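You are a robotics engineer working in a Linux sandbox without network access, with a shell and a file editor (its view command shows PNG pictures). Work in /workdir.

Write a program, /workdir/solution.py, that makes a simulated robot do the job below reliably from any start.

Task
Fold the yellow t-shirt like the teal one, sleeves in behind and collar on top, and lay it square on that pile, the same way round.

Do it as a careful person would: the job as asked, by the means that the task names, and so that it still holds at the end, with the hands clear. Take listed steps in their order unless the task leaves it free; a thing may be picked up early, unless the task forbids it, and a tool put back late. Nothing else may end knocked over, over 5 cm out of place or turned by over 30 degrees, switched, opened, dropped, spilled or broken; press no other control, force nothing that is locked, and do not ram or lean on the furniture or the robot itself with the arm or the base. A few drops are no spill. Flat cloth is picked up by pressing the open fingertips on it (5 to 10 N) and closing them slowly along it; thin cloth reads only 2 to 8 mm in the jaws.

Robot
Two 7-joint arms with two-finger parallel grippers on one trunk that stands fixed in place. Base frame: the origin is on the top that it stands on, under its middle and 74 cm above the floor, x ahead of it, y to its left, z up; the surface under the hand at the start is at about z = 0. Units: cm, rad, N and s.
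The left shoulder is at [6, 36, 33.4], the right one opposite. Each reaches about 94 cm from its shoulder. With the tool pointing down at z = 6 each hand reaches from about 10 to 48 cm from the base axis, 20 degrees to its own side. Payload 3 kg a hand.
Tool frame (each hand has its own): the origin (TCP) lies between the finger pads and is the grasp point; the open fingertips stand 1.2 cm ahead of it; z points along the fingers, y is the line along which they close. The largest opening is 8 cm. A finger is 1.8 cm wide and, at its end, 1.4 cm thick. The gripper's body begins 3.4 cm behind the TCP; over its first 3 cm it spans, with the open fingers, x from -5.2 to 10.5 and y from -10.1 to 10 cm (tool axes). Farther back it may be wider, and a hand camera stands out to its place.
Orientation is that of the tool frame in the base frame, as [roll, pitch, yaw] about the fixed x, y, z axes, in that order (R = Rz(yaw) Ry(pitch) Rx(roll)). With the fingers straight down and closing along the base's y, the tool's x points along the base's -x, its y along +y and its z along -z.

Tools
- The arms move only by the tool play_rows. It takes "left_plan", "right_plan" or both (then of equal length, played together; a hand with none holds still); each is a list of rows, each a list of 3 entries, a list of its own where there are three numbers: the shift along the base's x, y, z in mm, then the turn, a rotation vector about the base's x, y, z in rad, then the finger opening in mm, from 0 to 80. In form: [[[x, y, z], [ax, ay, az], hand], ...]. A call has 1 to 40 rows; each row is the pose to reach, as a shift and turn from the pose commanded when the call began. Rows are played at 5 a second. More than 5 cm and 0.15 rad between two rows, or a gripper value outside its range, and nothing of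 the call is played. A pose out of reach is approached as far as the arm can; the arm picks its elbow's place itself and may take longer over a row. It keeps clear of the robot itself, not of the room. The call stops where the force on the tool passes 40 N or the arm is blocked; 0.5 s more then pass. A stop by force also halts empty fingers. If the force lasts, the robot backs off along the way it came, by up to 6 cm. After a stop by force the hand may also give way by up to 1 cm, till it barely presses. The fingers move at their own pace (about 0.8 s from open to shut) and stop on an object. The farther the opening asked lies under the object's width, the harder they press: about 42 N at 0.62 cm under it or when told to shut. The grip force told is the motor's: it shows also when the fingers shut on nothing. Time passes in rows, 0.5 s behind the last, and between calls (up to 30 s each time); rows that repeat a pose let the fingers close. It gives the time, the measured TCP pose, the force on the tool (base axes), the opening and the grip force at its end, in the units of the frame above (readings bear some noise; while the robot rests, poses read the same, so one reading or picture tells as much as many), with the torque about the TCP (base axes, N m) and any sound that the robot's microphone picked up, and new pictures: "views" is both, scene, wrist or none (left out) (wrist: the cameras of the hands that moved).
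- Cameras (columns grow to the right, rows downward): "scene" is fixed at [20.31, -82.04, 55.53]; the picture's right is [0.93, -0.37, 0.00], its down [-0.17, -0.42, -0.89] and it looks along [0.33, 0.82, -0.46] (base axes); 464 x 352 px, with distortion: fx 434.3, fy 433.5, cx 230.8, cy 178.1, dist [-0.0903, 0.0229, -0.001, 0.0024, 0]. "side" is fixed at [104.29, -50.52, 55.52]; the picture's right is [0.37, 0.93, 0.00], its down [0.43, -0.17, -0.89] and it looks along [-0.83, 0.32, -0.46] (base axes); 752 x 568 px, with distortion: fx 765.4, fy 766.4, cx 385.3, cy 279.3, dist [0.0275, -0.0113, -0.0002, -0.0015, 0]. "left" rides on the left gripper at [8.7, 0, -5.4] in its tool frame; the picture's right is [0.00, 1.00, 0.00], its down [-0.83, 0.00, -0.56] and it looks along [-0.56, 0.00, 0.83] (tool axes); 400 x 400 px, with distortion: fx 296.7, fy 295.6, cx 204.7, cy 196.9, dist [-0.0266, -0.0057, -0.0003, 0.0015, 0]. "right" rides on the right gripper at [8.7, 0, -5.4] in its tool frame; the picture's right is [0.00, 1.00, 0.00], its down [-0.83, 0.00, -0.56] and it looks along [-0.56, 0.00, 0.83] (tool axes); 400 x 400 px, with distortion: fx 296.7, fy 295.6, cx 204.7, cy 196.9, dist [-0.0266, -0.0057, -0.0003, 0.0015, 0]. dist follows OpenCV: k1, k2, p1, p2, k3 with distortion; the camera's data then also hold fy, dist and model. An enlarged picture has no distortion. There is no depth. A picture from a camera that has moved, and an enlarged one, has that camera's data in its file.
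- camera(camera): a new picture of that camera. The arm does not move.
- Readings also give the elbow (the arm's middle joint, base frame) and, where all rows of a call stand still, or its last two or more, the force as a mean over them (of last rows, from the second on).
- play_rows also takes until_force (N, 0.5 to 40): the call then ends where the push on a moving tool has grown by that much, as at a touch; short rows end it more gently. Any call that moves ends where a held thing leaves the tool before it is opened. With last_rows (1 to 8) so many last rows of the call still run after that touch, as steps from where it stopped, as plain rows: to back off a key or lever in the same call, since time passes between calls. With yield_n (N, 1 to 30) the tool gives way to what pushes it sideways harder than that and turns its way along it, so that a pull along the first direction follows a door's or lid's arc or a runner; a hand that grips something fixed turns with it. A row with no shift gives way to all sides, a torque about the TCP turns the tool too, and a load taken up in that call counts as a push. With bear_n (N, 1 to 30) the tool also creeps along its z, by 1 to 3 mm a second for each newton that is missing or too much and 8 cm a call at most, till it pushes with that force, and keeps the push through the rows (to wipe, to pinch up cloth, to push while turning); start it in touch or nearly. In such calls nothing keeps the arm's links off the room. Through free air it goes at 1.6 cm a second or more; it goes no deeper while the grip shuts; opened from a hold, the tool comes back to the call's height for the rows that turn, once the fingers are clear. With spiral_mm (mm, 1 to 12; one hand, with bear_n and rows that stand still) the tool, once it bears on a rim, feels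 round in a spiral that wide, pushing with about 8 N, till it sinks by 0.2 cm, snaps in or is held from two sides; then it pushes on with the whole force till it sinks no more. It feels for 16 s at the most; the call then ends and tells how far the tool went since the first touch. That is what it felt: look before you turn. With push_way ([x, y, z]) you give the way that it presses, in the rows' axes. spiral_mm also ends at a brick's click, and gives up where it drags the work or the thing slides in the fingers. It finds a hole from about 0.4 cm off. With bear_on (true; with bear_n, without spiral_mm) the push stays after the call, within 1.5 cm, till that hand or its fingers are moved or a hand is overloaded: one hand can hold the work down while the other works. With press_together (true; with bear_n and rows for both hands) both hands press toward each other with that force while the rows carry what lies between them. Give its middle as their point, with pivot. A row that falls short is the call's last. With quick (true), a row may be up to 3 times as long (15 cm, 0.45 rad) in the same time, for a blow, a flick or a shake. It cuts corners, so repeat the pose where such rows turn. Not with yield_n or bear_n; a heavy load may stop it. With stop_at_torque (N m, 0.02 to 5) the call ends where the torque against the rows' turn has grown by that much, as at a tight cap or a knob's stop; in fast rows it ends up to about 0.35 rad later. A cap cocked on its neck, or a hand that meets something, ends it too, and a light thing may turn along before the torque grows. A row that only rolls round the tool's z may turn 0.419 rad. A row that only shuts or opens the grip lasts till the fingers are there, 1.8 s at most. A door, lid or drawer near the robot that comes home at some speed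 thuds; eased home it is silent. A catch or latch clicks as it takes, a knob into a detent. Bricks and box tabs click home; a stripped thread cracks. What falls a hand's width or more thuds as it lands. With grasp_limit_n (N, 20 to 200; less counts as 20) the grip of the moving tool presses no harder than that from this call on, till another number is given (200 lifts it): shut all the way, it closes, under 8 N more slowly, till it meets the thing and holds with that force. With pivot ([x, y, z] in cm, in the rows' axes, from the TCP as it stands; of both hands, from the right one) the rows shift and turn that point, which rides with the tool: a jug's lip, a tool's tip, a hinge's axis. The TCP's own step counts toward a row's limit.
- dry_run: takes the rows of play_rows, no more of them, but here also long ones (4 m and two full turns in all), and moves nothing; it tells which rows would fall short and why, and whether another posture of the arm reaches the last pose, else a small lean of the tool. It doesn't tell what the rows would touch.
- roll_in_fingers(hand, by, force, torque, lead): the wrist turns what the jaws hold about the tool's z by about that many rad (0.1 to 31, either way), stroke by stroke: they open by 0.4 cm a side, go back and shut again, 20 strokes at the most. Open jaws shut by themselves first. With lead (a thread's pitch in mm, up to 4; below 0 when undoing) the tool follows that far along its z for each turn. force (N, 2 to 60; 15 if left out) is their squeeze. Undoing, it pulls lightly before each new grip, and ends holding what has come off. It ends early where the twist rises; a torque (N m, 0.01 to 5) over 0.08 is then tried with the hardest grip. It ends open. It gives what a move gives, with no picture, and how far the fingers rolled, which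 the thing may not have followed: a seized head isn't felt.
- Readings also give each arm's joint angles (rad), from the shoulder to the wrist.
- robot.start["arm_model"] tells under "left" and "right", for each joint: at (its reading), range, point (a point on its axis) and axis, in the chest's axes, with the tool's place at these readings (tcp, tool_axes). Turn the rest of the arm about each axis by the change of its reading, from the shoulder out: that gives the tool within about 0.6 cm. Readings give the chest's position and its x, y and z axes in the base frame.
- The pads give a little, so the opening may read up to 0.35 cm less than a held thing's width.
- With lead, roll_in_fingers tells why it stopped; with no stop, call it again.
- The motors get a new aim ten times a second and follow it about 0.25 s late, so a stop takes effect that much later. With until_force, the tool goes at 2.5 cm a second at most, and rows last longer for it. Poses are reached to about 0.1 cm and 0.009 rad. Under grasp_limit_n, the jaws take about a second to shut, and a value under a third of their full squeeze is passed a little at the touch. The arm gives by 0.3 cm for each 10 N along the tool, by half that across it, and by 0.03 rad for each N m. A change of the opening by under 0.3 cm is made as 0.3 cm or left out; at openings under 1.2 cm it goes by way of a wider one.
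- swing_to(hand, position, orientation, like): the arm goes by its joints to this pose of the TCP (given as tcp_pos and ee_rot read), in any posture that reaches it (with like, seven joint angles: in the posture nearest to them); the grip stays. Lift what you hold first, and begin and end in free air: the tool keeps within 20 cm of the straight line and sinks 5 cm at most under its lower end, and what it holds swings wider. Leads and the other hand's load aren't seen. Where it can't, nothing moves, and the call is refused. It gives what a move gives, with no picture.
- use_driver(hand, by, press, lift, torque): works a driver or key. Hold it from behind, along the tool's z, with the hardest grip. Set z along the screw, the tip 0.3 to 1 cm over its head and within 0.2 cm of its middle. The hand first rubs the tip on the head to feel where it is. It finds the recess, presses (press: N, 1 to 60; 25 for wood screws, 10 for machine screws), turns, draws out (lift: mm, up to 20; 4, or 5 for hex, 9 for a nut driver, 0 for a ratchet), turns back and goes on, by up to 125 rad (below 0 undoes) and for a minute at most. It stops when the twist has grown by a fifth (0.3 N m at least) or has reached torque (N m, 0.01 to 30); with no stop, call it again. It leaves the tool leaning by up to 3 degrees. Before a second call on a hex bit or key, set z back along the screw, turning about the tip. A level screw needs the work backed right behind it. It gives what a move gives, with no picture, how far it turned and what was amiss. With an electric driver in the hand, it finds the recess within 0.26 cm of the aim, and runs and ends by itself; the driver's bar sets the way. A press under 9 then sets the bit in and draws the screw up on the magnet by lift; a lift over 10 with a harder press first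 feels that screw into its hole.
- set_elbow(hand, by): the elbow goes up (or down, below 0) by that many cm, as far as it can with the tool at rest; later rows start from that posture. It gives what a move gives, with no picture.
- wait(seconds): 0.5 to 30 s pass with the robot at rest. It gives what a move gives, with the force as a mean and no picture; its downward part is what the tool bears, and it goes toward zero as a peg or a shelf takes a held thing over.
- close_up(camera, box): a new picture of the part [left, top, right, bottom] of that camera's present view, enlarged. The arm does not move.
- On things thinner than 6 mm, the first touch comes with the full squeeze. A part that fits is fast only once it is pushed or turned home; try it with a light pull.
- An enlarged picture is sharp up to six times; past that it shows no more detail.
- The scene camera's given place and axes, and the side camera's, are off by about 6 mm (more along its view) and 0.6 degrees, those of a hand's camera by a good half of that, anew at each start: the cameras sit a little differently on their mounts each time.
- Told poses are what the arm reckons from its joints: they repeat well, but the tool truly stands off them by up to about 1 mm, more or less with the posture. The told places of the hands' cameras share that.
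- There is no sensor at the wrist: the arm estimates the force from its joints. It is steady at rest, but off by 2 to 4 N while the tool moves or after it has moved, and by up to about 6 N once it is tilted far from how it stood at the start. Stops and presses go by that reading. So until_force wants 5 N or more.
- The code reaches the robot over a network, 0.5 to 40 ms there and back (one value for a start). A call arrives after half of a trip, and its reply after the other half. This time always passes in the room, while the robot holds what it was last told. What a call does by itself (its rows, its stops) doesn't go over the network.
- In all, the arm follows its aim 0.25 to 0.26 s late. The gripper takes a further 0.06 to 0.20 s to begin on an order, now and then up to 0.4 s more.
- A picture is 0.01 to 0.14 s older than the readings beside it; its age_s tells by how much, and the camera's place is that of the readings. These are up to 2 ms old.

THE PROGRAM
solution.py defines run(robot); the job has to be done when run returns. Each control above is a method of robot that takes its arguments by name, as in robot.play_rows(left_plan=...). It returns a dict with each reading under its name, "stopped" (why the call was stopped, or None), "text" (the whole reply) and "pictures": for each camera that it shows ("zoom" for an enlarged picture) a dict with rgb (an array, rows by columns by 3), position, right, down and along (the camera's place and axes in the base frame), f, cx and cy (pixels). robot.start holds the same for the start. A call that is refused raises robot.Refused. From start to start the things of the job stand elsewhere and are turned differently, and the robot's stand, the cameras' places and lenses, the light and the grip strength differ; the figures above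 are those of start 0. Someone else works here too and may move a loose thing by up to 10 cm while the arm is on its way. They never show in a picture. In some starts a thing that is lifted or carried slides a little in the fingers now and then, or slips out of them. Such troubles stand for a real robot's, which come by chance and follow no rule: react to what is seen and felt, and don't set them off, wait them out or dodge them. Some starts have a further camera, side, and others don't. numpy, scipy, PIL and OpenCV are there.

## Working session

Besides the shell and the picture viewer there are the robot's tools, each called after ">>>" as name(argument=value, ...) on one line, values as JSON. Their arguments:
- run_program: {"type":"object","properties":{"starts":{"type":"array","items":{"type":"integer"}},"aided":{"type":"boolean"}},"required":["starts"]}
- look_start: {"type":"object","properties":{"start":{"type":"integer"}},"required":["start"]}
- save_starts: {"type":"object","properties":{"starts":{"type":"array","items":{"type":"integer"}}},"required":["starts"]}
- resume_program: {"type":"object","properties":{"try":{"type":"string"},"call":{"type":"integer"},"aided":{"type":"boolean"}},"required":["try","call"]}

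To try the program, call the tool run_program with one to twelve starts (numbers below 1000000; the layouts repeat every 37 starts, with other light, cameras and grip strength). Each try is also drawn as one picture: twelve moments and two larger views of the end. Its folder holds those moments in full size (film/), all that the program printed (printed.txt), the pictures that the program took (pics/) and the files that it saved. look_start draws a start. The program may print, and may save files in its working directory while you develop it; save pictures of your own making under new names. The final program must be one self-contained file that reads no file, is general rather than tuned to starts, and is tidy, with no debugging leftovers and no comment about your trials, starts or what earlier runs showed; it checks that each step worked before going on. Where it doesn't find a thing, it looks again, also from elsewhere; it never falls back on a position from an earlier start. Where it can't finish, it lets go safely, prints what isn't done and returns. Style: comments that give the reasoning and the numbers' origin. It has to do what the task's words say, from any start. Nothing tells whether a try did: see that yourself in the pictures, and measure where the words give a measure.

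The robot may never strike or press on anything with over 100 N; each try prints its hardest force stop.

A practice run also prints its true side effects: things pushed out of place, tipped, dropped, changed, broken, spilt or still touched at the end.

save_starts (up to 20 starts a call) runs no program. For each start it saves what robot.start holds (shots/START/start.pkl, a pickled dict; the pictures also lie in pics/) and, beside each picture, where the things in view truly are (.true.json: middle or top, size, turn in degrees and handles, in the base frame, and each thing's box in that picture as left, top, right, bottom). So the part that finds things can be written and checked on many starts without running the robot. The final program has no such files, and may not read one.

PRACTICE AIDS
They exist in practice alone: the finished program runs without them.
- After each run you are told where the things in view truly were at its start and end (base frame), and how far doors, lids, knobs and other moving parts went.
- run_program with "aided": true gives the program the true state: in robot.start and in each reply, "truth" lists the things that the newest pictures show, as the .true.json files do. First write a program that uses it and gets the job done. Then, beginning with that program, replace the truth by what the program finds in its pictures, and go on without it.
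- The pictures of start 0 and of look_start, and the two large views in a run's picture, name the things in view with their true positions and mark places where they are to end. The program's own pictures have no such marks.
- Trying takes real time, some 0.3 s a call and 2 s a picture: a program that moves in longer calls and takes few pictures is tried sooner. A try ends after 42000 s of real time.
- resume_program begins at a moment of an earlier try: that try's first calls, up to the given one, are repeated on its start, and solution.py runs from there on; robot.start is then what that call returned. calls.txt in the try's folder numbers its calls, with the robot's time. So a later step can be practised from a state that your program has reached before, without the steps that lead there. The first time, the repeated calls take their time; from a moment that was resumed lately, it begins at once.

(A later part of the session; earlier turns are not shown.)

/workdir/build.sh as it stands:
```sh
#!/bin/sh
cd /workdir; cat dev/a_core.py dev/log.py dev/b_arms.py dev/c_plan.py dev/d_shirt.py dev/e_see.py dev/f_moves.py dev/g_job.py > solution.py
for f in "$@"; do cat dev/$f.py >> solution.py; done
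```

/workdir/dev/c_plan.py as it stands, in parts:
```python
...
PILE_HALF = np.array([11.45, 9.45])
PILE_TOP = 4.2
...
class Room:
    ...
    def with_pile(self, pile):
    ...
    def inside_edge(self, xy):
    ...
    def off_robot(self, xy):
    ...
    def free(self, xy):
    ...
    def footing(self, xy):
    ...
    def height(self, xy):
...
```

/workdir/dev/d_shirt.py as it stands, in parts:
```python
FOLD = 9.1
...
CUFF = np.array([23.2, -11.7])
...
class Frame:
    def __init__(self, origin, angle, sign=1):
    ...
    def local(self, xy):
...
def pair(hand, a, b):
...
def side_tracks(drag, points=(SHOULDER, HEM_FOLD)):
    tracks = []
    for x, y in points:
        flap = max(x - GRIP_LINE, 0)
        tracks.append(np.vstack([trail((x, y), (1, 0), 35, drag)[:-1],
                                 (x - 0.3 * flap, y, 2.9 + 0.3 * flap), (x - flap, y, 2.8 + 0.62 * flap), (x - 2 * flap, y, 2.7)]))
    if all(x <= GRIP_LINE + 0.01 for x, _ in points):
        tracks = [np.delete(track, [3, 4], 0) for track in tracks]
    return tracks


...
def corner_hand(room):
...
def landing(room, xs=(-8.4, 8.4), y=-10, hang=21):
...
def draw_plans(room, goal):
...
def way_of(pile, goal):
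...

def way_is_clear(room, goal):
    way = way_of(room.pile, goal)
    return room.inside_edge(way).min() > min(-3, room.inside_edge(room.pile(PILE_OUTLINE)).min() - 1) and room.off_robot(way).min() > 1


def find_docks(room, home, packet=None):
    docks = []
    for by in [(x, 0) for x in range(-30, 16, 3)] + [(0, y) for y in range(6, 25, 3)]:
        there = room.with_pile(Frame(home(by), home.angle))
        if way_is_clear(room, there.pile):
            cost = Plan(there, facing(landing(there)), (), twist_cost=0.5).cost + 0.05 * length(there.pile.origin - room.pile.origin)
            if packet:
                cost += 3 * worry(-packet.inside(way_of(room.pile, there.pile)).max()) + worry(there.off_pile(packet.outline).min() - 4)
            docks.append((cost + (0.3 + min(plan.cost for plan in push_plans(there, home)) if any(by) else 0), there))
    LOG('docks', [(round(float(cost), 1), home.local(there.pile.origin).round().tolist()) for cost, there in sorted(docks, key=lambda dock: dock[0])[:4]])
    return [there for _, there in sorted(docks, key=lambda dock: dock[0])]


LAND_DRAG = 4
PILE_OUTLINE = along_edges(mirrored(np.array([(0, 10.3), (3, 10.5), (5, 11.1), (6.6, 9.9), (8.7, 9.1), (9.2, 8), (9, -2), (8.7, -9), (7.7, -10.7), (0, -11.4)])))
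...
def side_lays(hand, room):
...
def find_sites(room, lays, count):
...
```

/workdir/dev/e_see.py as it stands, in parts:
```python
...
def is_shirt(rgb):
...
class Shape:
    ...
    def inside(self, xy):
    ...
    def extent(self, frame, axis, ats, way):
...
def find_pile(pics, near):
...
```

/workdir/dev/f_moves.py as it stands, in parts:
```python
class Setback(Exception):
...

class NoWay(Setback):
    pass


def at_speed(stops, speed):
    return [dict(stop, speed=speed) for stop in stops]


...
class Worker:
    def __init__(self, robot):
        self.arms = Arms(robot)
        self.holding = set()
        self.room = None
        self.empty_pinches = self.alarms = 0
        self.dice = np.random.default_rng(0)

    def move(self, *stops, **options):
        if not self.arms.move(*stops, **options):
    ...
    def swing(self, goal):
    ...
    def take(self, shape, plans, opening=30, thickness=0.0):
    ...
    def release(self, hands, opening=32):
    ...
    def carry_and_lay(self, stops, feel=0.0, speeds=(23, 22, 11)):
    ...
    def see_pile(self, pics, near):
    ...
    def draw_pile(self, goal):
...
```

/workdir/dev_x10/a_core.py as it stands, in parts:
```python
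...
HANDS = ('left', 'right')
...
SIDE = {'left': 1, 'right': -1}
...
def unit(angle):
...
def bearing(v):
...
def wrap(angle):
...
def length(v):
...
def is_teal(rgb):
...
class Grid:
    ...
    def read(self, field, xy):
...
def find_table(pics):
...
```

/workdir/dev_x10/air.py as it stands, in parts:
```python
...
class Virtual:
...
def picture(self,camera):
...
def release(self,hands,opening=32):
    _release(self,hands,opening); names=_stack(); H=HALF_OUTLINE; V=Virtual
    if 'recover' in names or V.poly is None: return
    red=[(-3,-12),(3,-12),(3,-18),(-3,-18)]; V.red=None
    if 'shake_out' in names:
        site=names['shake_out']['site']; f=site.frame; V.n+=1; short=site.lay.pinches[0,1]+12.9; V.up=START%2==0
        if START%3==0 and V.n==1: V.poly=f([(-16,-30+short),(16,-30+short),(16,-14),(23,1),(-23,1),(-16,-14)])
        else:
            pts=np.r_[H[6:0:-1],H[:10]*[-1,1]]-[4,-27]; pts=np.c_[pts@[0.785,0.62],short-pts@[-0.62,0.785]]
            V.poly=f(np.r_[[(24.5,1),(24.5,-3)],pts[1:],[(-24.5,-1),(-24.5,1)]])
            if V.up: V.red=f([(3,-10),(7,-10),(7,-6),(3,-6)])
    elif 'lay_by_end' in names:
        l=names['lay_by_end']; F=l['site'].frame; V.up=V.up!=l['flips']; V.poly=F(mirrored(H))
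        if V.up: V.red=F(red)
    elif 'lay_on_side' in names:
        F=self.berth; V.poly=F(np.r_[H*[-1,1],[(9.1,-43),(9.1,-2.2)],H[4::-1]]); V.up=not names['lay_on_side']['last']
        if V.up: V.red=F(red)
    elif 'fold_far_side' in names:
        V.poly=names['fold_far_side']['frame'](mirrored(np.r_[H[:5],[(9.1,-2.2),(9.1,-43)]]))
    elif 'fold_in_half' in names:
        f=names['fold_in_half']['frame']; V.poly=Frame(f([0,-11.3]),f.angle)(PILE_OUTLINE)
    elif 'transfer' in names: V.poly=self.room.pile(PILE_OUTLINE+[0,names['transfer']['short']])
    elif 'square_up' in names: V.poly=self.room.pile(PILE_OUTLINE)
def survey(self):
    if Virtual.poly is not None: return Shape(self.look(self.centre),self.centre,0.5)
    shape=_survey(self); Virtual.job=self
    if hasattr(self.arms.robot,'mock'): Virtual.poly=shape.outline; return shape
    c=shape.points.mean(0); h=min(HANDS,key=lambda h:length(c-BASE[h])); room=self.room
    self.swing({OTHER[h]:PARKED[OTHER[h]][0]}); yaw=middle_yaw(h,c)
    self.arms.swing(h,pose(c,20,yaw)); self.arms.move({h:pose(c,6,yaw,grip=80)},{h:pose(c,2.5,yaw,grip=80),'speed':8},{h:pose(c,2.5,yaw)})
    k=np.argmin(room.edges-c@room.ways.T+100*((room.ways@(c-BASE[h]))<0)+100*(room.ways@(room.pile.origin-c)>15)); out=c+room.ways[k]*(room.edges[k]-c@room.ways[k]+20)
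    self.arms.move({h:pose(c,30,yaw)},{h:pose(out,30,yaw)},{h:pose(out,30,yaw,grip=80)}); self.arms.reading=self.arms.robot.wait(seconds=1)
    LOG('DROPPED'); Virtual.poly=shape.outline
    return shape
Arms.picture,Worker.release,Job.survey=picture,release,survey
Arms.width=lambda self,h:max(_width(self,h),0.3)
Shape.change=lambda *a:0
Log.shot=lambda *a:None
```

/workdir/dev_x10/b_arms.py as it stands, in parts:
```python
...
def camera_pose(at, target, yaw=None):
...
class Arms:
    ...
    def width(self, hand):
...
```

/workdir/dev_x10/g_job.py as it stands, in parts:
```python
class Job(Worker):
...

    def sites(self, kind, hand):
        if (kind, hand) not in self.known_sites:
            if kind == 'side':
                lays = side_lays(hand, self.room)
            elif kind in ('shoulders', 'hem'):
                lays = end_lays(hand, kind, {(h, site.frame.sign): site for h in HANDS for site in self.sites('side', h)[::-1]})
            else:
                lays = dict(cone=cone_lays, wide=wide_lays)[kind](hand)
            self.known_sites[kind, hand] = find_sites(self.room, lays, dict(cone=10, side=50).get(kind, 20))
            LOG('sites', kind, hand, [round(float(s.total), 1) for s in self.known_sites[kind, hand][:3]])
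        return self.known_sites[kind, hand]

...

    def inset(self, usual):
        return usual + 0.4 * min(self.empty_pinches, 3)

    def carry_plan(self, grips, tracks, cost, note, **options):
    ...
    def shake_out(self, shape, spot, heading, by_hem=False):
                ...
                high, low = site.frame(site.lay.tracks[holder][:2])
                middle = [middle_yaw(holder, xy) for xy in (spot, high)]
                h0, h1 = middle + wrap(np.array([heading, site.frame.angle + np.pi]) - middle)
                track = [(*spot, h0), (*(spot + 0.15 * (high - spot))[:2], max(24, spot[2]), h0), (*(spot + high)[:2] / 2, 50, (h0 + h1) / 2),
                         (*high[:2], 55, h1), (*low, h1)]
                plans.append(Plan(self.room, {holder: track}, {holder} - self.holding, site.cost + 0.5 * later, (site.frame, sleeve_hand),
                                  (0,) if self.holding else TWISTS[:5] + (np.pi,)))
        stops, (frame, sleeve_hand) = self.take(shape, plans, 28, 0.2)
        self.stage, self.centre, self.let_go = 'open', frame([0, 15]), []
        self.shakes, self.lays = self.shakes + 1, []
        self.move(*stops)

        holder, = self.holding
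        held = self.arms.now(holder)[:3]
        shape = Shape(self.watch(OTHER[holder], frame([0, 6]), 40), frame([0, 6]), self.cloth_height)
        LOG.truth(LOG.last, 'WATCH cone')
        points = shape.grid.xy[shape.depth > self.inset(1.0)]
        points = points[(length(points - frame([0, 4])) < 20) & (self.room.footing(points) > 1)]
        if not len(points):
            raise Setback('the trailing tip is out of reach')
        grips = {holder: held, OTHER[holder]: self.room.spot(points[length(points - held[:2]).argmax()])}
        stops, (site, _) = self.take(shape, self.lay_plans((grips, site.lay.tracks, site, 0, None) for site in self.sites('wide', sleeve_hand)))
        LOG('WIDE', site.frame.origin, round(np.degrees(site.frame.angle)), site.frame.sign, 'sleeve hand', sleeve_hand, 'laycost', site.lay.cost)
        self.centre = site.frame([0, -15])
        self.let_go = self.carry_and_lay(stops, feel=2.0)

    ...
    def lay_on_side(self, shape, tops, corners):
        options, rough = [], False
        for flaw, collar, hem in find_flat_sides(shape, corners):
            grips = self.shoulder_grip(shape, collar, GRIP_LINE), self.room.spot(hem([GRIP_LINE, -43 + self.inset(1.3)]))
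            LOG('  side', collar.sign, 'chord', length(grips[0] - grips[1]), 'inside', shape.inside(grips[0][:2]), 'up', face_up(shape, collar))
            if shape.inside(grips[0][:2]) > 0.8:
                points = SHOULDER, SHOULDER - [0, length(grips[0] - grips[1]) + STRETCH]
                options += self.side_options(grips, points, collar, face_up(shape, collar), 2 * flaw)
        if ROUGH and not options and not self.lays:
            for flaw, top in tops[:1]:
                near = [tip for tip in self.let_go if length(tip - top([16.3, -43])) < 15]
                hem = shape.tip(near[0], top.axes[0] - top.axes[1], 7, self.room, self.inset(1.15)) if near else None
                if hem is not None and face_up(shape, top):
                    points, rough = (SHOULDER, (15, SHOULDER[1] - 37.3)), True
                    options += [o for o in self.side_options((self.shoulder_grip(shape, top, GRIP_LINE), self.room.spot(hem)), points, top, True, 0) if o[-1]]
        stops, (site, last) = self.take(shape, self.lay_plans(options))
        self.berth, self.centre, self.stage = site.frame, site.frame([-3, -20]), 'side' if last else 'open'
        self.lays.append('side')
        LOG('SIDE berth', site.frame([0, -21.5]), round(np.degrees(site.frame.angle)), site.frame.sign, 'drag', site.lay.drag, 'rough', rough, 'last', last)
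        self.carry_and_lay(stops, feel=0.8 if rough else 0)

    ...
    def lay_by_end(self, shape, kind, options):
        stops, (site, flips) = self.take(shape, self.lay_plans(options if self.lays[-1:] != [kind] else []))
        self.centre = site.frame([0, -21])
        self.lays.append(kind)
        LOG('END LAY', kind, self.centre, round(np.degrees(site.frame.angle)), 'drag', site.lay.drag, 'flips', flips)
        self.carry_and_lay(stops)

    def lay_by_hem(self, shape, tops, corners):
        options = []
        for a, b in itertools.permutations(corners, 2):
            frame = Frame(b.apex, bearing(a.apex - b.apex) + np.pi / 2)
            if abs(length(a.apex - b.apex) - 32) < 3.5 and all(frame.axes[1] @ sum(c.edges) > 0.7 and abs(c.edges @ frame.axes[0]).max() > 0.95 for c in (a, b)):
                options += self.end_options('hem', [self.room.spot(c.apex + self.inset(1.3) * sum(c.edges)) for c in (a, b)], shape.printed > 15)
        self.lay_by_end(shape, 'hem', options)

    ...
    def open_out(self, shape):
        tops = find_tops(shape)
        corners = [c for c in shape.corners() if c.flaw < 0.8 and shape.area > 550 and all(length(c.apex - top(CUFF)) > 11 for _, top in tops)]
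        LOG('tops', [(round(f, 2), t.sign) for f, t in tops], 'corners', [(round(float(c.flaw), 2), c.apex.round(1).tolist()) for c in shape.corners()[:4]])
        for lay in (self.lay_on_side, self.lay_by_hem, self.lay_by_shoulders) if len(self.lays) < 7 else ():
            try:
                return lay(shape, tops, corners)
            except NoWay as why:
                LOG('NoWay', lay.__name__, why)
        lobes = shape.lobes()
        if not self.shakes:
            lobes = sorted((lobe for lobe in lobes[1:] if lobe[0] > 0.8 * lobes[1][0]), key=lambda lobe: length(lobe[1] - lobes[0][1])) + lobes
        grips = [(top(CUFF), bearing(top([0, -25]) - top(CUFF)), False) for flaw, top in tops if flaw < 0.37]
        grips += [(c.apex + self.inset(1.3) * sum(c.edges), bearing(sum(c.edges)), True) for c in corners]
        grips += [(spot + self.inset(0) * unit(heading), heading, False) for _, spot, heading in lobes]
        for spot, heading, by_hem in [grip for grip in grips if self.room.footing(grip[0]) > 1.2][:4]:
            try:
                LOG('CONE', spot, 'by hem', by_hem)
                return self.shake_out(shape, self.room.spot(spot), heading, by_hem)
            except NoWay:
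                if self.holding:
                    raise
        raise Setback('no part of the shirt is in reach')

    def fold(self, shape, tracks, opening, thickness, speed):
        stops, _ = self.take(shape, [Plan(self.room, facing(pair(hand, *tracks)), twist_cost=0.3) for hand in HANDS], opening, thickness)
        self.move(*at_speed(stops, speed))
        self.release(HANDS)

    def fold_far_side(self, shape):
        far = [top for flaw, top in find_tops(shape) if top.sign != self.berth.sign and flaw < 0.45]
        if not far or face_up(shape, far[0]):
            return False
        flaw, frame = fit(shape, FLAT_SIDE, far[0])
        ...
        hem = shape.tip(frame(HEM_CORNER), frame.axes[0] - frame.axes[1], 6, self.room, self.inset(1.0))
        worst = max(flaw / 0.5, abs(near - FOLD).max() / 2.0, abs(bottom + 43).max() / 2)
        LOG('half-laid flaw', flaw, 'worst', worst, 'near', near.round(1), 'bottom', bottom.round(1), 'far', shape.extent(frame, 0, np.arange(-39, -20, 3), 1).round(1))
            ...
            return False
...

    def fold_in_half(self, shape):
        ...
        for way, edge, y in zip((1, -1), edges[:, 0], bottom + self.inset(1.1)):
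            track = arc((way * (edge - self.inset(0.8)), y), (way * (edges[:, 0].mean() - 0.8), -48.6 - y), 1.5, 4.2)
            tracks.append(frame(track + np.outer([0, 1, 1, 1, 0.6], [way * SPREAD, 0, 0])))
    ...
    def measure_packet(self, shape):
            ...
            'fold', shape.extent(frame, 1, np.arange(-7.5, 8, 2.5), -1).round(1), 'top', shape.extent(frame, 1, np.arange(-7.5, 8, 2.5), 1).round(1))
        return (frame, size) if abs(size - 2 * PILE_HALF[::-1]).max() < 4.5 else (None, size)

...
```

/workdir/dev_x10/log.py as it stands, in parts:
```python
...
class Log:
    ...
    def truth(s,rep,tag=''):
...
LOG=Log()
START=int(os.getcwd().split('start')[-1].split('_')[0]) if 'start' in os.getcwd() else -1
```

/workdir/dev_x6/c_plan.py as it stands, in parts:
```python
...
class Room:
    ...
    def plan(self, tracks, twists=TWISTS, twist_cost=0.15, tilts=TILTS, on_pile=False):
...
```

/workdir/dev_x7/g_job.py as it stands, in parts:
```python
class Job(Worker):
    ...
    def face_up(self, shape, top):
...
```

```bash
cd /workdir && python - <<'EOF'
p='dev/d_shirt.py'; s=open(p).read()
a=s.index("def way_is_clear"); b=s.index("def find_docks")
s=s[:a]+'''def way_is_clear(room, goal):
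    way = way_of(room.pile, goal)
    return room.inside_edge(way).min() > -3 and room.off_robot(way).min() > min(1, room.off_robot(room.pile(PILE_OUTLINE)).min() - 1.5)


def waiting_rooms(room):
    yield room
    for way in (-1, 1):
        goals = (Frame(room.pile([way * x, 0]), room.pile.angle) for x in range(48, 5, -3))
        for goal in goals:
            if way_is_clear(room, goal) and min(plan.cost for plan in draw_plans(room, goal)) < 1:
                yield room.with_pile(goal)
                break


'''+s[b:]
open(p,'w').write(s)

p='dev/g_job.py'; s=open(p).read()
def between(a,b,new):
    global s
    i=s.index(a); j=s.index(b,i) if b else len(s); s=s[:i]+new+s[j:]
between("    def __init__(self, robot):","    def sites(",'''    def __init__(self, robot):
        super().__init__(robot)
        self.stage, self.centre, self.heading, self.berth = 'open', None, 0.0, None
        self.home = self.waiting = None
        self.known_sites, self.lays, self.tried = {}, [], collections.Counter()
        self.shakes = self.landings = 0

''')
between("    def survey(self):","    def inset(",'''    def survey(self):
        for x, y, z in ((33, 24, 72), (24, 36, 70), (42, 24, 64)):
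            self.swing({h: camera_pose(np.array([x, y * SIDE[h], z]), [x + 7, y * SIDE[h]]) for h in HANDS})
            pics = [self.arms.picture(h) for h in HANDS]
            LOG.truth(LOG.last, 'SURVEY')
            if not self.room:
                flaw, pile = min((find_pile([pic], (35, 28 * SIDE[h])) for h, pic in zip(HANDS, pics)), key=lambda f: f[0])
                if flaw > 0.6:
                    continue
                self.room, self.home, self.waiting = Room(*find_table(pics), pile), pile, pile
                LOG('room', flaw, self.room.edges, pile.origin, round(np.degrees(pile.angle)))
            shape = max((Shape(pics, (35, y), self.cloth_height) for y in (-20, 25)), key=lambda s: s.area)
            if shape.area > 100:
                self.centre = shape.points.mean(0)
                return shape
        raise Lost('the yellow shirt was not found' if self.room else 'the pile was not found')

    def make_room(self, shape):
        rated = []
        for room in waiting_rooms(self.room):
            if room is self.room or shape.inside(way_of(self.home, room.pile)).max() < 0:
                room.docked = find_docks(room, self.home)[0]
                cost = min([site.total for h in HANDS for site in find_sites(room, side_lays(h, room), 12)] + [99])
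                LOG('waiting', self.home.local(room.pile.origin), cost)
                rated.append((cost + 0.4 * (room is not self.room), room))
                if cost < 2.5:
                    break
        room = min(rated, key=lambda r: r[0])[1]
        self.room.docked, self.waiting = room.docked, room.pile
        self.draw_pile(self.waiting)

    def cloth_height(self, xy):
        return self.room.height(xy) + dict(strip=1.0, packet=1.7, landed=1.5, home=1.5).get(self.stage, 0.5)

    def see_shirt(self):
        for _ in range(2):
            pics = (self.watch_pile if self.stage == 'home' else self.look)(self.centre)
            LOG.truth(LOG.last, 'LOOK ' + self.stage)
            if self.stage not in ('landed', 'home'):
                known = self.room.pile
                if self.see_pile(pics, known) and length(self.room.pile.origin - known.origin) > 3:
                    self.known_sites = {}
            shape = Shape(pics, self.centre, self.cloth_height)
            if shape.area < 100:
                return self.survey()
            before, self.centre = self.centre, shape.points.mean(0)
            if length(self.centre - before) < 15:
                break
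        LOG('area', round(shape.area), 'print', shape.printed)
        return shape

''')
s=s.replace("""        self.stage, self.centre, self.let_go = 'open', frame([0, 15]), []
        self.shakes, self.lays = self.shakes + 1, []
""","""        self.stage, self.centre = 'open', frame([0, 15])
        self.shakes, self.lays, self.landings, self.tried = self.shakes + 1, [], 0, collections.Counter()
""")
s=s.replace("self.let_go = self.carry_and_lay(stops, feel=2.0)","self.carry_and_lay(stops, feel=2.0)")
between("        if ROUGH and","        stops, (site, last)","")
s=s.replace("options, rough = [], False","options = []").replace("'rough', rough, ","").replace("self.carry_and_lay(stops, feel=0.8 if rough else 0)","self.carry_and_lay(stops)")
s=s.replace("abs(length(a.apex - b.apex) - 32) < 3.5","abs(length(a.apex - b.apex) - 32.6) < 2")
between("        for lay in (self.lay_on_side","    def fold(self",'''        for lay in (self.lay_on_side, self.lay_by_hem, self.lay_by_shoulders) if len(self.lays) < 6 else ():
            attempt = lay.__name__, len(self.lays)
            if self.tried[attempt] < 3:
                self.tried[attempt] += 1
                try:
                    return lay(shape, tops, corners)
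                except NoWay as why:
                    LOG('NoWay', lay.__name__, why)
        lobes = shape.lobes()
        if not self.shakes:
            lobes = sorted((lobe for lobe in lobes[1:] if lobe[0] > 0.8 * lobes[1][0]), key=lambda lobe: length(lobe[1] - lobes[0][1])) + lobes
        grips = [(top(CUFF), bearing(top([0, -25]) - top(CUFF)), False) for flaw, top in tops if flaw < 0.37]
        grips += [(c.apex + self.inset(1.3) * sum(c.edges), bearing(sum(c.edges)), True) for c in corners]
        grips += [(spot + self.inset(0) * unit(heading), heading, False) for _, spot, heading in lobes]
        grips = [grip for grip in grips if self.room.footing(grip[0]) > 1.2]
        skip = self.tried['shake'] // 2 % max(len(grips), 1)
        self.tried['shake'] += 1
        for spot, heading, by_hem in (grips[skip:] + grips[:skip])[:4]:
            try:
                LOG('CONE', spot, 'by hem', by_hem)
                return self.shake_out(shape, self.room.spot(spot), heading, by_hem)
            except NoWay:
                if self.holding:
                    raise
        raise Setback('no part of the shirt is in reach')

''')
between("        worst = max(flaw / 0.5","        tracks = []",'''        side = shape.extent(frame, 0, np.arange(-39, -20, 3), 1)
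        worst = max(abs(near - FOLD).max(), abs(bottom + 43.3).max(), abs(side - 16.5).max())
        LOG('half-laid flaw', flaw, 'worst', worst, 'near', near.round(1), 'bottom', bottom.round(1), 'far', side.round(1))
        if cuff is None or hem is None or worst > 1.5 + 0.3 * (self.lays.count('side') - 1):
            return False
''')
s=s.replace("-48.6 - y","-50.3 - y")
between("        return (frame, size) if",None,'''        return frame, size

    def land(self, shape, frame, size, flips):
        y = shape.extent(frame, 1, [-6.5, 6.5], -1).mean() + self.inset(1.3)
        ways = np.array([1, -1] if flips else [-1, 1])
        xs = np.array([shape.extent(frame, 0, [y + 1], way)[0] - way * self.inset(1.0) for way in ways])
        grips = pair(corner_hand(self.room), *(self.room.spot(frame([x, y])) for x in xs))
        tracks = landing(self.room, (xs + ways * SPREAD / 2) * ways * [-1, 1], y, size[1] / 2 - y)
        stops, _ = self.take(shape, [self.carry_plan(grips, tracks, 0, None, twist_cost=0.5)], 38, 0.5)
        LOG('TRANSFER flips', flips)
        self.stage, self.centre, self.heading = 'landed', self.room.pile.origin, self.room.pile.angle
        self.landings += 1
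        self.carry_and_lay(stops, speeds=(17, 14, 10))

    def transfer(self, shape):
        frame, size = self.measure_packet(shape)
        if abs(size - 2 * PILE_HALF[::-1]).max() > 3.5:
            return False
        if self.tried['docking'] < 2 and length(self.room.pile.origin - (dock := find_docks(self.room, self.home, shape)[0].pile).origin) > 3:
            self.tried['docking'] += 1
            self.draw_pile(dock)
        else:
            self.land(shape, frame, size, flips=True)
        return True

    def misplacement(self, shape):
        frame, size = self.measure_packet(shape)
        both = Shape(shape.pics, frame.origin, PILE_TOP + 0.5, lambda rgb: is_teal(rgb) | is_shirt(rgb))
        pile = Frame(frame.origin, self.room.pile.angle)
        own, whole = (np.percentile(pile.local(s.outline), (2, 98), axis=0) for s in (shape, both))
        pile = Frame(pile(whole.sum(0) - own.mean(0)), pile.angle)
        off = abs(np.percentile(pile.local(shape.outline), (1, 99), axis=0) - [-PILE_HALF[::-1], PILE_HALF[::-1]]).max()
        ys = np.linspace(2.5 - size[1] / 2, size[1] / 2 - 3, 9)
        sides = np.array([way * shape.extent(frame, 0, ys, way) for way in (1, -1)])
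        jut = (sides.max(1) - np.median(sides, 1)).max()
        LOG('LANDED pile shift', self.room.pile.local(pile.origin), 'offset', pile.local(frame.origin), 'turn', np.degrees(wrap(frame.angle - pile.angle)), 'off', off, 'jut', jut)
        self.room.pile = pile
        return frame, size, max(off / 2.5, jut / 1.5, abs(size - 2 * PILE_HALF[::-1]).max() / 2.5)

    def check_landing(self, shape):
        frame, size, fault = self.misplacement(shape)
        if fault > 3 or not face_up(shape, Frame(frame([0, size[1] / 2]), frame.angle)):
            return False
        if fault < 0.85 + 0.05 * self.landings:
            self.stage = 'home'
            return self.bring_home(shape)
        if self.landings >= 3:
            return False
        self.land(shape, frame, size, flips=False)
        return True

    def bring_home(self, shape):
        if self.tried['push']:
            self.fault = self.misplacement(shape)[2]
        if length(self.room.pile.origin - self.home.origin) < 2.5:
            self.stage = 'done'
        else:
            self.tried['push'] += 1
            self.push_pile(self.home)
            self.centre = self.room.pile.origin
        return True

    def recover(self):
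        self.holding = {h for h in self.holding if self.arms.width(h) > 0.08}
        high = [h for h in self.holding if self.arms.now(h)[2] > 16]
        keeper = max(high, key=lambda h: self.room.free(self.arms.now(h)[:2]), default=None)
        self.release([h for h in HANDS if h != keeper and (self.arms.grip[h] < 50 or self.arms.now(h)[2] < 12)])
        if keeper:
            now = self.arms.now(keeper)
            self.shake_out(None, now[:3], now[3])

    def step(self, shape):
        steps = dict(side=self.fold_far_side, strip=self.fold_in_half, packet=self.transfer, landed=self.check_landing, home=self.bring_home)
        if self.stage != 'open':
            self.tried[self.stage, len(self.lays)] += 1
            if self.tried[self.stage, len(self.lays)] < 7 and steps[self.stage](shape):
                return
        if self.stage == 'home' or self.arms.reading['time_s'] > TIME['open']:
            raise Lost('out of tries')
        self.stage = 'open'
        if length(self.room.pile.origin - self.waiting.origin) > 9 and self.tried['clearing'] < 2:
            self.tried['clearing'] += 1
            return self.push_pile(self.waiting)
        self.open_out(shape)

    def run(self):
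        shape, setbacks = self.survey(), 0
        while self.stage != 'done' and self.arms.reading['time_s'] < TIME.get(self.stage, 999) and setbacks < 12:
            try:
                if shape is None:
                    self.recover()
                elif self.room.docked is self.room and not self.tried['room']:
                    self.tried['room'] += 1
                    self.make_room(shape)
                    if self.waiting is self.home:
                        continue
                else:
                    self.step(shape)
                shape = self.stage == 'done' or self.see_shirt()
            except Setback as why:
                LOG('SETBACK', why)
                setbacks, shape = setbacks + 1, None
        LOG('END', self.stage)
        self.release(list(self.holding))
''')
open(p,'w').write(s)
p='dev/f_moves.py'; s=open(p).read()
s=s.replace("class NoWay(Setback):\n    pass\n","class NoWay(Setback):\n    pass\n\n\nclass Lost(Exception):\n    pass\n")
open(p,'w').write(s)

p='dev/air.py'; s=open(p).read()
s=s.replace("""    elif 'transfer' in names: V.poly=self.room.pile(PILE_OUTLINE+[0,names['transfer']['short']])
    elif 'square_up' in names: V.poly=self.room.pile(PILE_OUTLINE)
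""","""    elif 'land' in names: V.poly=self.room.pile(PILE_OUTLINE); V.red=self.room.pile(np.array(red)+[0,12])
""")
s=s.replace("Arms.picture,Worker.release,Job.survey=picture,release,survey","""_push=Worker.push_pile
def push_pile(self,goal):
    _push(self,goal); Virtual.poly=self.room.pile(PILE_OUTLINE); Virtual.red=None
Worker.push_pile=push_pile
Arms.picture,Worker.release,Job.survey=picture,release,survey""")
open(p,'w').write(s)
EOF
cat > dev/x11.py <<'EOF'


def run(robot):
    global STRETCH, SHOULDER_X, SPREAD, TIME, PRESS, DRAW_SPEED, LAND_DRAG
    k = STARTS.index(START) if START in STARTS else START
    STRETCH = 0.7
    SHOULDER_X = 11
    SPREAD = 0.6
    PRESS = 0.5
    DRAW_SPEED = 8
    TIME = dict(open=260, side=300, strip=330, packet=380, landed=430, home=480)
    try:
        Job(robot).run()
    except Exception:
        import traceback
        LOG('FAILED', traceback.format_exc()[-900:])


STARTS = [3, 4, 12, 0, 9, 11, 21, 30, 15, 1, 5, 8]
EOF
sed -i 's/open=260, side=300, strip=330, packet=380, landed=430, home=480/open=260, side=300, strip=330, packet=380, landed=430, home=480/' dev/x11.py
./build.sh x11 air && (OMP_NUM_THREADS=1 python tmp/mock.py 0 11 & OMP_NUM_THREADS=1 python tmp/mock.py 2 5; wait); for n in 0 11 2 5; do echo == $n; grep -v -E '^m[0-9]|^     \||TEAL|PICS|TRUTH|   dry|   clash|still|flat\?|swing refused|no place to take|^area|^tops|half-laid|strip collar|packet size' tmp/mock/x_start$n/log.txt | cut -c1-170; done
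```

```text
0 sim 204 cpu 44.8
11 sim 184 cpu 32.5
2 sim 186 cpu 47.2
5 sim 350 cpu 46.2
== 0
room 0.07 [40.0, 43.0, 28.0, 76.0] [27.39, -47.68] 43
docks [(1.6, [0.0, 15.0]), (1.7, [0.0, 18.0]), (1.8, [0.0, 12.0]), (1.8, [-0.0, 21.0])]
waiting [0.0, 0.0] 1.01
CONE [51.0, -33.25] by hem False
sites wide left [0.1, 0.1, 0.1]
sites cone left [0.1, 0.1, 0.1]
sites wide right [0.1, 0.1, 0.1]
sites cone right [0.0, 0.0, 0.0]
plan cost 0.05 extra 0.05 tries 0 swings 1
plan cost 0.16 extra 0.1 tries 0 swings 1
WIDE [29.3, -25.99] 230 -1 sleeve hand right laycost 0.0
stretch lacking -0.0
   pile 0.51 ([0.0, 0.2], np.float64(0.2))
sites side left [1.0, 1.0, 1.1]
sites side right [1.5, 1.6, 1.7]
sites hem left [0.2, 0.3, 0.4]
sites hem right [0.5, 0.8, 0.9]
plan cost 0.45 extra 0.21 tries 0 swings 1
END LAY hem [38.27, -19.0] 150 drag 11 flips True
   pile 0.32 ([-0.0, 0.1], np.float64(-0.3))
  side 1.0 chord 37.6 inside 1.17 up False
  side -1.0 chord 37.89 inside 1.05 up False
plan cost 2.77 extra 2.7 tries 0 swings 1
SIDE berth [32.0, -12.0] 150 -1 drag 14 last False
   pile 0.09 ([-0.0, 0.0], np.float64(0.0))
  side 1.0 chord 37.79 inside 1.08 up True
plan cost 1.26 extra 1.18 tries 0 swings 1
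SIDE berth [32.0, -12.0] 150 -1 drag 14 last True
   pile 0.08 ([-0.0, 0.0], np.float64(-0.0))
plan cost 0.0 extra 0.0 tries 0 swings 1
   pile 0.08 ([-0.0, 0.1], np.float64(0.1))
plan cost 0.23 extra 0.0 tries 0 swings 1
   pile 0.09 ([-0.0, 0.0], np.float64(-0.1))
docks [(1.6, [0.0, 15.0]), (1.7, [0.0, 18.0]), (1.8, [0.0, 12.0]), (1.8, [-0.0, 21.0])]
plan cost 0.33 extra 0.09 tries 0 swings 1
DRAW right [-0.01, 14.73] lean 0.3 touch -1.5 press 0.5
   pile 0.06 ([0.0, 0.0], np.float64(0.1))
   pile 0.42 ([-0.1, 0.0], np.float64(0.7))
docks [(0.9, [0.0, 15.0]), (1.0, [0.0, 18.0]), (1.1, [-0.0, 21.0]), (1.2, [0.0, 24.0])]
plan cost 0.4 extra 0.07 tries 0 swings 1
TRANSFER flips True
LANDED pile shift [0.23, -0.29] offset [-0.45, 0.14] turn -0.35 off 0.95 jut 0.19
plan cost 0.41 extra 0.07 tries 0 swings 1
PUSH right [-0.25, -14.78] lean 0.45 yaw 0.01
LANDED pile shift [-0.07, -0.08] offset [0.12, -0.26] turn -0.16 off 0.64 jut 0.39
END done
== 11
room 0.07 [39.0, 45.0, 29.0, 68.0] [25.66, -44.37] 44
docks [(1.7, [-0.0, 15.0]), (1.8, [-0.0, 18.0]), (1.8, [-0.0, 21.0]), (2.0, [-0.0, 24.0])]
waiting [0.0, 0.0] 1.17
CONE [49.25, -30.5] by hem False
sites wide left [0.1, 0.1, 0.2]
sites cone left [0.1, 0.1, 0.1]
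sites wide right [0.1, 0.2, 0.2]
sites cone right [0.0, 0.0, 0.0]
plan cost 0.07 extra 0.07 tries 0 swings 1
plan cost 0.19 extra 0.13 tries 0 swings 1
WIDE [29.3, -25.99] 230 -1 sleeve hand right laycost 0.0
stretch lacking -0.0
   pile 0.49 ([0.0, 0.2], np.float64(-0.0))
  shoulders [array([11.]), array([-11.])] up False
sites side left [1.1, 1.2, 1.2]
sites side right [2.1, 2.1, 2.2]
sites shoulders left [0.6, 0.7, 0.8]
sites shoulders right [1.3, 1.5, 1.5]
plan cost 0.81 extra 0.44 tries 0 swings 1
END LAY shoulders [30.12, -9.32] 160 drag 11 flips True
   pile 0.08 ([-0.0, 0.0], np.float64(0.1))
  side 1.0 chord 37.77 inside 1.15 up True
  side -1.0 chord 37.6 inside 1.22 up True
plan cost 1.52 extra 1.41 tries 0 swings 1
SIDE berth [30.0, -10.0] 150 -1 drag 14 last True
   pile 0.08 ([-0.0, 0.0], np.float64(0.3))
plan cost 0.01 extra 0.0 tries 0 swings 1
   pile 0.08 ([-0.0, 0.0], np.float64(-0.2))
plan cost 0.18 extra 0.0 tries 0 swings 1
   pile 0.08 ([0.0, 0.0], np.float64(0.1))
docks [(1.7, [-0.0, 15.0]), (1.8, [-0.0, 18.0]), (1.8, [-0.0, 21.0]), (2.0, [-0.0, 24.0])]
plan cost 0.35 extra 0.09 tries 0 swings 1
DRAW left [0.1, 14.95] lean 0.3 touch -1.5 press 0.5
   pile 0.08 ([0.0, 0.0], np.float64(-0.1))
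   pile 0.41 ([-0.1, 0.0], np.float64(0.4))
docks [(1.0, [-0.0, 15.0]), (1.0, [-0.0, 18.0]), (1.1, [-0.0, 21.0]), (1.2, [-0.0, 24.0])]
plan cost 0.4 extra 0.07 tries 0 swings 1
TRANSFER flips True
LANDED pile shift [0.23, -0.18] offset [-0.4, -0.08] turn -0.04 off 0.9 jut 0.24
plan cost 0.41 extra 0.07 tries 0 swings 1
PUSH right [-0.27, -14.89] lean 0.45 yaw 0.01
LANDED pile shift [0.11, -0.1] offset [-0.11, -0.26] turn 0.13 off 0.69 jut 0.24
END done
== 2
room 0.08 [58.0, 29.0, 48.0, 40.0] [43.65, 10.74] 133
docks [(0.1, [0.0, 0.0]), (0.9, [-3.0, -0.0]), (0.9, [3.0, 0.0]), (1.1, [-6.0, -0.0])]
waiting [0.0, 0.0] 7.46
docks [(2.0, [0.0, 0.0]), (2.1, [-15.0, -0.0]), (2.2, [-12.0, -0.0]), (2.3, [-9.0, 0.0])]
waiting [-39.0, -0.0] 13.65
docks [(0.7, [0.0, 0.0]), (0.8, [12.0, 0.0]), (0.9, [9.0, -0.0]), (1.1, [6.0, 0.0])]
waiting [12.0, 0.0] 4.3
plan cost 0.02 extra 0.0 tries 0 swings 1
DRAW left [12.0, 0.0] lean 0.0 touch -1.5 press 0.5
   pile 0.06 ([-0.0, 0.0], np.float64(-0.1))
   pile 0.24 ([-0.0, 0.1], np.float64(-0.0))
CONE [18.58, 25.27] by hem False
sites wide left [1.3, 1.6, 1.6]
sites cone left [0.1, 0.1, 0.1]
sites wide right [1.0, 1.0, 1.2]
sites cone right [0.1, 0.2, 0.2]
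plan cost 1.03 extra 0.52 tries 0 swings 1
plan cost 1.18 extra 0.92 tries 1 swings 1
WIDE [21.62, 12.16] 160 -1 sleeve hand right laycost 0.0
stretch lacking 0.0
   pile 0.54 ([0.3, -0.0], np.float64(-0.7))
  shoulders [array([11.]), array([-11.])] up True
sites side left [7.9, 8.3, 8.6]
sites side right [4.3, 4.6, 4.9]
sites shoulders left [2.7, 2.8, 2.9]
sites shoulders right [4.1, 4.8, 5.1]
plan cost 2.97 extra 2.62 tries 0 swings 1
END LAY shoulders [28.71, -5.53] 230 drag 11 flips False
   pile 0.5 ([-0.2, 0.0], np.float64(-0.4))
  side -1.0 chord 37.58 inside 1.22 up True
  side 1.0 chord 37.81 inside 1.03 up True
plan cost 4.93 extra 4.21 tries 0 swings 1
SIDE berth [22.0, 0.0] 280 1 drag 14 last True
   pile 0.36 ([-0.1, -0.0], np.float64(-0.2))
plan cost 0.44 extra 0.0 tries 0 swings 1
   pile 0.45 ([-0.2, 0.0], np.float64(0.2))
plan cost 1.12 extra 0.0 tries 0 swings 1
   pile inf None
docks [(0.7, [0.0, 0.0]), (0.8, [12.0, 0.0]), (0.9, [9.0, -0.0]), (1.1, [6.0, 0.0])]
plan cost 0.02 extra 0.0 tries 0 swings 1
DRAW left [-11.92, -0.16] lean 0.0 touch -1.5 press 0.5
   pile 0.06 ([0.0, 0.0], np.float64(-0.1))
   pile 0.07 ([0.0, -0.0], np.float64(-0.1))
docks [(0.1, [0.0, 0.0]), (0.9, [3.0, 0.0]), (1.1, [6.0, 0.0]), (1.2, [9.0, -0.0])]
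plan cost 0.49 extra 0.09 tries 0 swings 1
TRANSFER flips True
LANDED pile shift [0.16, -0.05] offset [-0.23, -0.65] turn -0.07 off 0.81 jut 0.17
END done
== 5
room 0.08 [82.0, 34.0, 37.0, 34.0] [57.59, 30.22] 140
docks [(0.1, [0.0, 0.0]), (0.9, [-3.0, -0.0]), (1.0, [3.0, 0.0]), (1.1, [-6.0, -0.0])]
waiting [0.0, 0.0] 4.75
docks [(1.6, [-30.0, -0.0]), (1.8, [-27.0, -0.0]), (2.0, [-24.0, -0.0]), (2.1, [-21.0, -0.0])]
waiting [-48.0, -0.0] 3.61
docks [(0.7, [0.0, 0.0]), (1.1, [6.0, 0.0]), (1.3, [3.0, 0.0]), (1.3, [9.0, -0.0])]
waiting [12.0, -0.0] 5.08
plan cost 0.02 extra 0.0 tries 0 swings 1
DRAW left [-48.0, -0.0] lean 0.0 touch -1.5 press 0.5
   pile 0.07 ([0.0, -0.0], np.float64(-0.2))
   pile inf None
CONE [39.78, 53.45] by hem False
sites wide left [0.1, 0.1, 0.1]
sites cone left [0.0, 0.1, 0.1]
sites wide right [0.1, 0.1, 0.1]
sites cone right [0.2, 0.4, 0.4]
plan cost 0.05 extra 0.03 tries 0 swings 1
plan cost 0.11 extra 0.07 tries 0 swings 1
WIDE [28.37, 34.64] 150 1 sleeve hand left laycost 0.0
stretch lacking -0.0
   pile inf None
  shoulders [array([11.]), array([-11.])] up False
sites side left [3.6, 3.9, 3.9]
sites side right [16.0, 16.2, 16.5]
sites shoulders left [1.8, 2.2, 2.5]
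sites shoulders right [1.8, 2.4, 2.5]
plan cost 1.97 extra 1.69 tries 0 swings 1
END LAY shoulders [42.71, 29.53] 130 drag 11 flips True
   pile inf None
  side -1.0 chord 37.66 inside 1.26 up True
  side 1.0 chord 37.61 inside 1.27 up True
plan cost 4.07 extra 3.53 tries 0 swings 1
SIDE berth [34.0, 28.0] 80 -1 drag 14 last True
   pile 0.54 ([0.3, -0.0], np.float64(-0.3))
plan cost 0.06 extra 0.0 tries 0 swings 1
   pile 0.28 ([0.1, 0.0], np.float64(-0.4))
plan cost 0.9 extra 0.0 tries 0 swings 1
   pile inf None
docks [(2.2, [-30.0, -0.0]), (5.9, [-27.0, -0.0]), (10.3, [9.0, -0.0]), (11.4, [6.0, 0.0])]
plan cost 0.02 extra 0.0 tries 0 swings 1
DRAW left [17.84, 0.14] lean 0.0 touch -1.5 press 0.5
   pile 0.06 ([0.0, 0.0], np.float64(0.1))
   pile 0.1 ([0.0, 0.0], np.float64(-0.3))
docks [(1.3, [-30.0, -0.0]), (5.2, [-27.0, -0.0]), (9.5, [9.0, -0.0]), (11.4, [6.0, 0.0])]
SETBACK the arms have no way for the next step
   pile 0.1 ([0.0, 0.0], np.float64(-0.1))
docks [(1.3, [-30.0, -0.0]), (5.2, [-27.0, -0.0]), (9.5, [9.0, -0.0]), (11.6, [6.0, 0.0])]
SETBACK the arms have no way for the next step
   pile 0.09 ([0.0, 0.0], np.float64(-0.0))
docks [(1.3, [-30.0, -0.0]), (5.1, [-27.0, -0.0]), (9.5, [9.0, -0.0]), (11.3, [6.0, 0.0])]
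SETBACK the arms have no way for the next step
   pile 0.09 ([0.0, 0.0], np.float64(0.0))
docks [(1.4, [-30.0, -0.0]), (5.1, [-27.0, -0.0]), (9.5, [9.0, -0.0]), (11.4, [6.0, 0.0])]
SETBACK the arms have no way for the next step
   pile 0.09 ([0.0, 0.0], np.float64(-0.1))
docks [(1.3, [-30.0, -0.0]), (5.2, [-27.0, -0.0]), (9.6, [9.0, -0.0]), (11.4, [6.0, 0.0])]
SETBACK the arms have no way for the next step
   pile 0.09 ([0.0, 0.0], np.float64(-0.0))
FAILED Traceback (most recent call last):
  File "/workdir/solution.py", line 1430, in run
    Job(robot).run()
    ~~~~~~~~~~~~~~^^
  File "/workdir/solution.py", line 1411, in run
    self.step(shape)
    ~~~~~~~~~^^^^^^^
  File "/workdir/solution.py", line 1392, in step
    raise Lost('out of tries')
solution.Lost: out of tries
```

```bash
cd /workdir && grep -E 'clash|packet size' tmp/mock/x_start5/log.txt | sort | uniq -c | sort -rn | cut -c1-200 | head
```

```text
     57    clash ('left', 'right') stop 2
     31    clash ('left', 'right') stop 0
      1 packet size [18.13, 21.75] right [8.5, 8.7, 8.8, 9.0, 8.8, 8.9, 9.0] left [-8.6, -8.7, -8.9, -8.9, -8.8, -9.0, -9.1] fold [-10.1, -10.5, -10.8, -10.9, -10.7, -10.5, -10.1] top [9.4, 10.8, 10.5
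      1 packet size [18.08, 21.68] right [8.5, 8.6, 8.7, 8.8, 8.9, 9.0, 9.1] left [-8.5, -8.7, -8.9, -8.9, -8.9, -9.0, -9.0] fold [-10.1, -10.5, -10.6, -10.9, -10.7, -10.3, -9.9] top [9.7, 10.9, 10.5,
      1 packet size [18.07, 21.72] right [8.5, 8.6, 8.7, 8.8, 8.9, 9.0, 9.0] left [-8.5, -8.7, -8.9, -9.0, -8.9, -8.9, -9.1] fold [-10.2, -10.5, -10.6, -10.9, -10.8, -10.3, -9.9] top [9.6, 10.9, 10.5,
      1 packet size [18.07, 21.68] right [8.5, 8.7, 8.8, 8.8, 8.9, 9.0, 9.0] left [-8.5, -8.7, -8.9, -8.9, -8.9, -8.9, -9.1] fold [-10.2, -10.5, -10.6, -10.9, -10.8, -10.3, -10.1] top [9.6, 10.9, 10.5
      1 packet size [18.07, 21.64] right [8.5, 8.7, 8.8, 8.8, 8.9, 9.0, 9.0] left [-8.5, -8.7, -8.9, -8.9, -8.9, -8.9, -9.1] fold [-10.2, -10.5, -10.6, -10.9, -10.6, -10.3, -10.1] top [9.7, 10.8, 10.5
      1 packet size [18.04, 21.68] right [8.5, 8.6, 8.8, 8.8, 8.9, 9.0, 9.0] left [-8.5, -8.7, -8.9, -8.9, -8.9, -8.9, -9.1] fold [-10.2, -10.5, -10.6, -10.9, -10.8, -10.3, -9.9] top [9.6, 10.8, 10.5,
      1    clash ('left', 'right') stop 1
```

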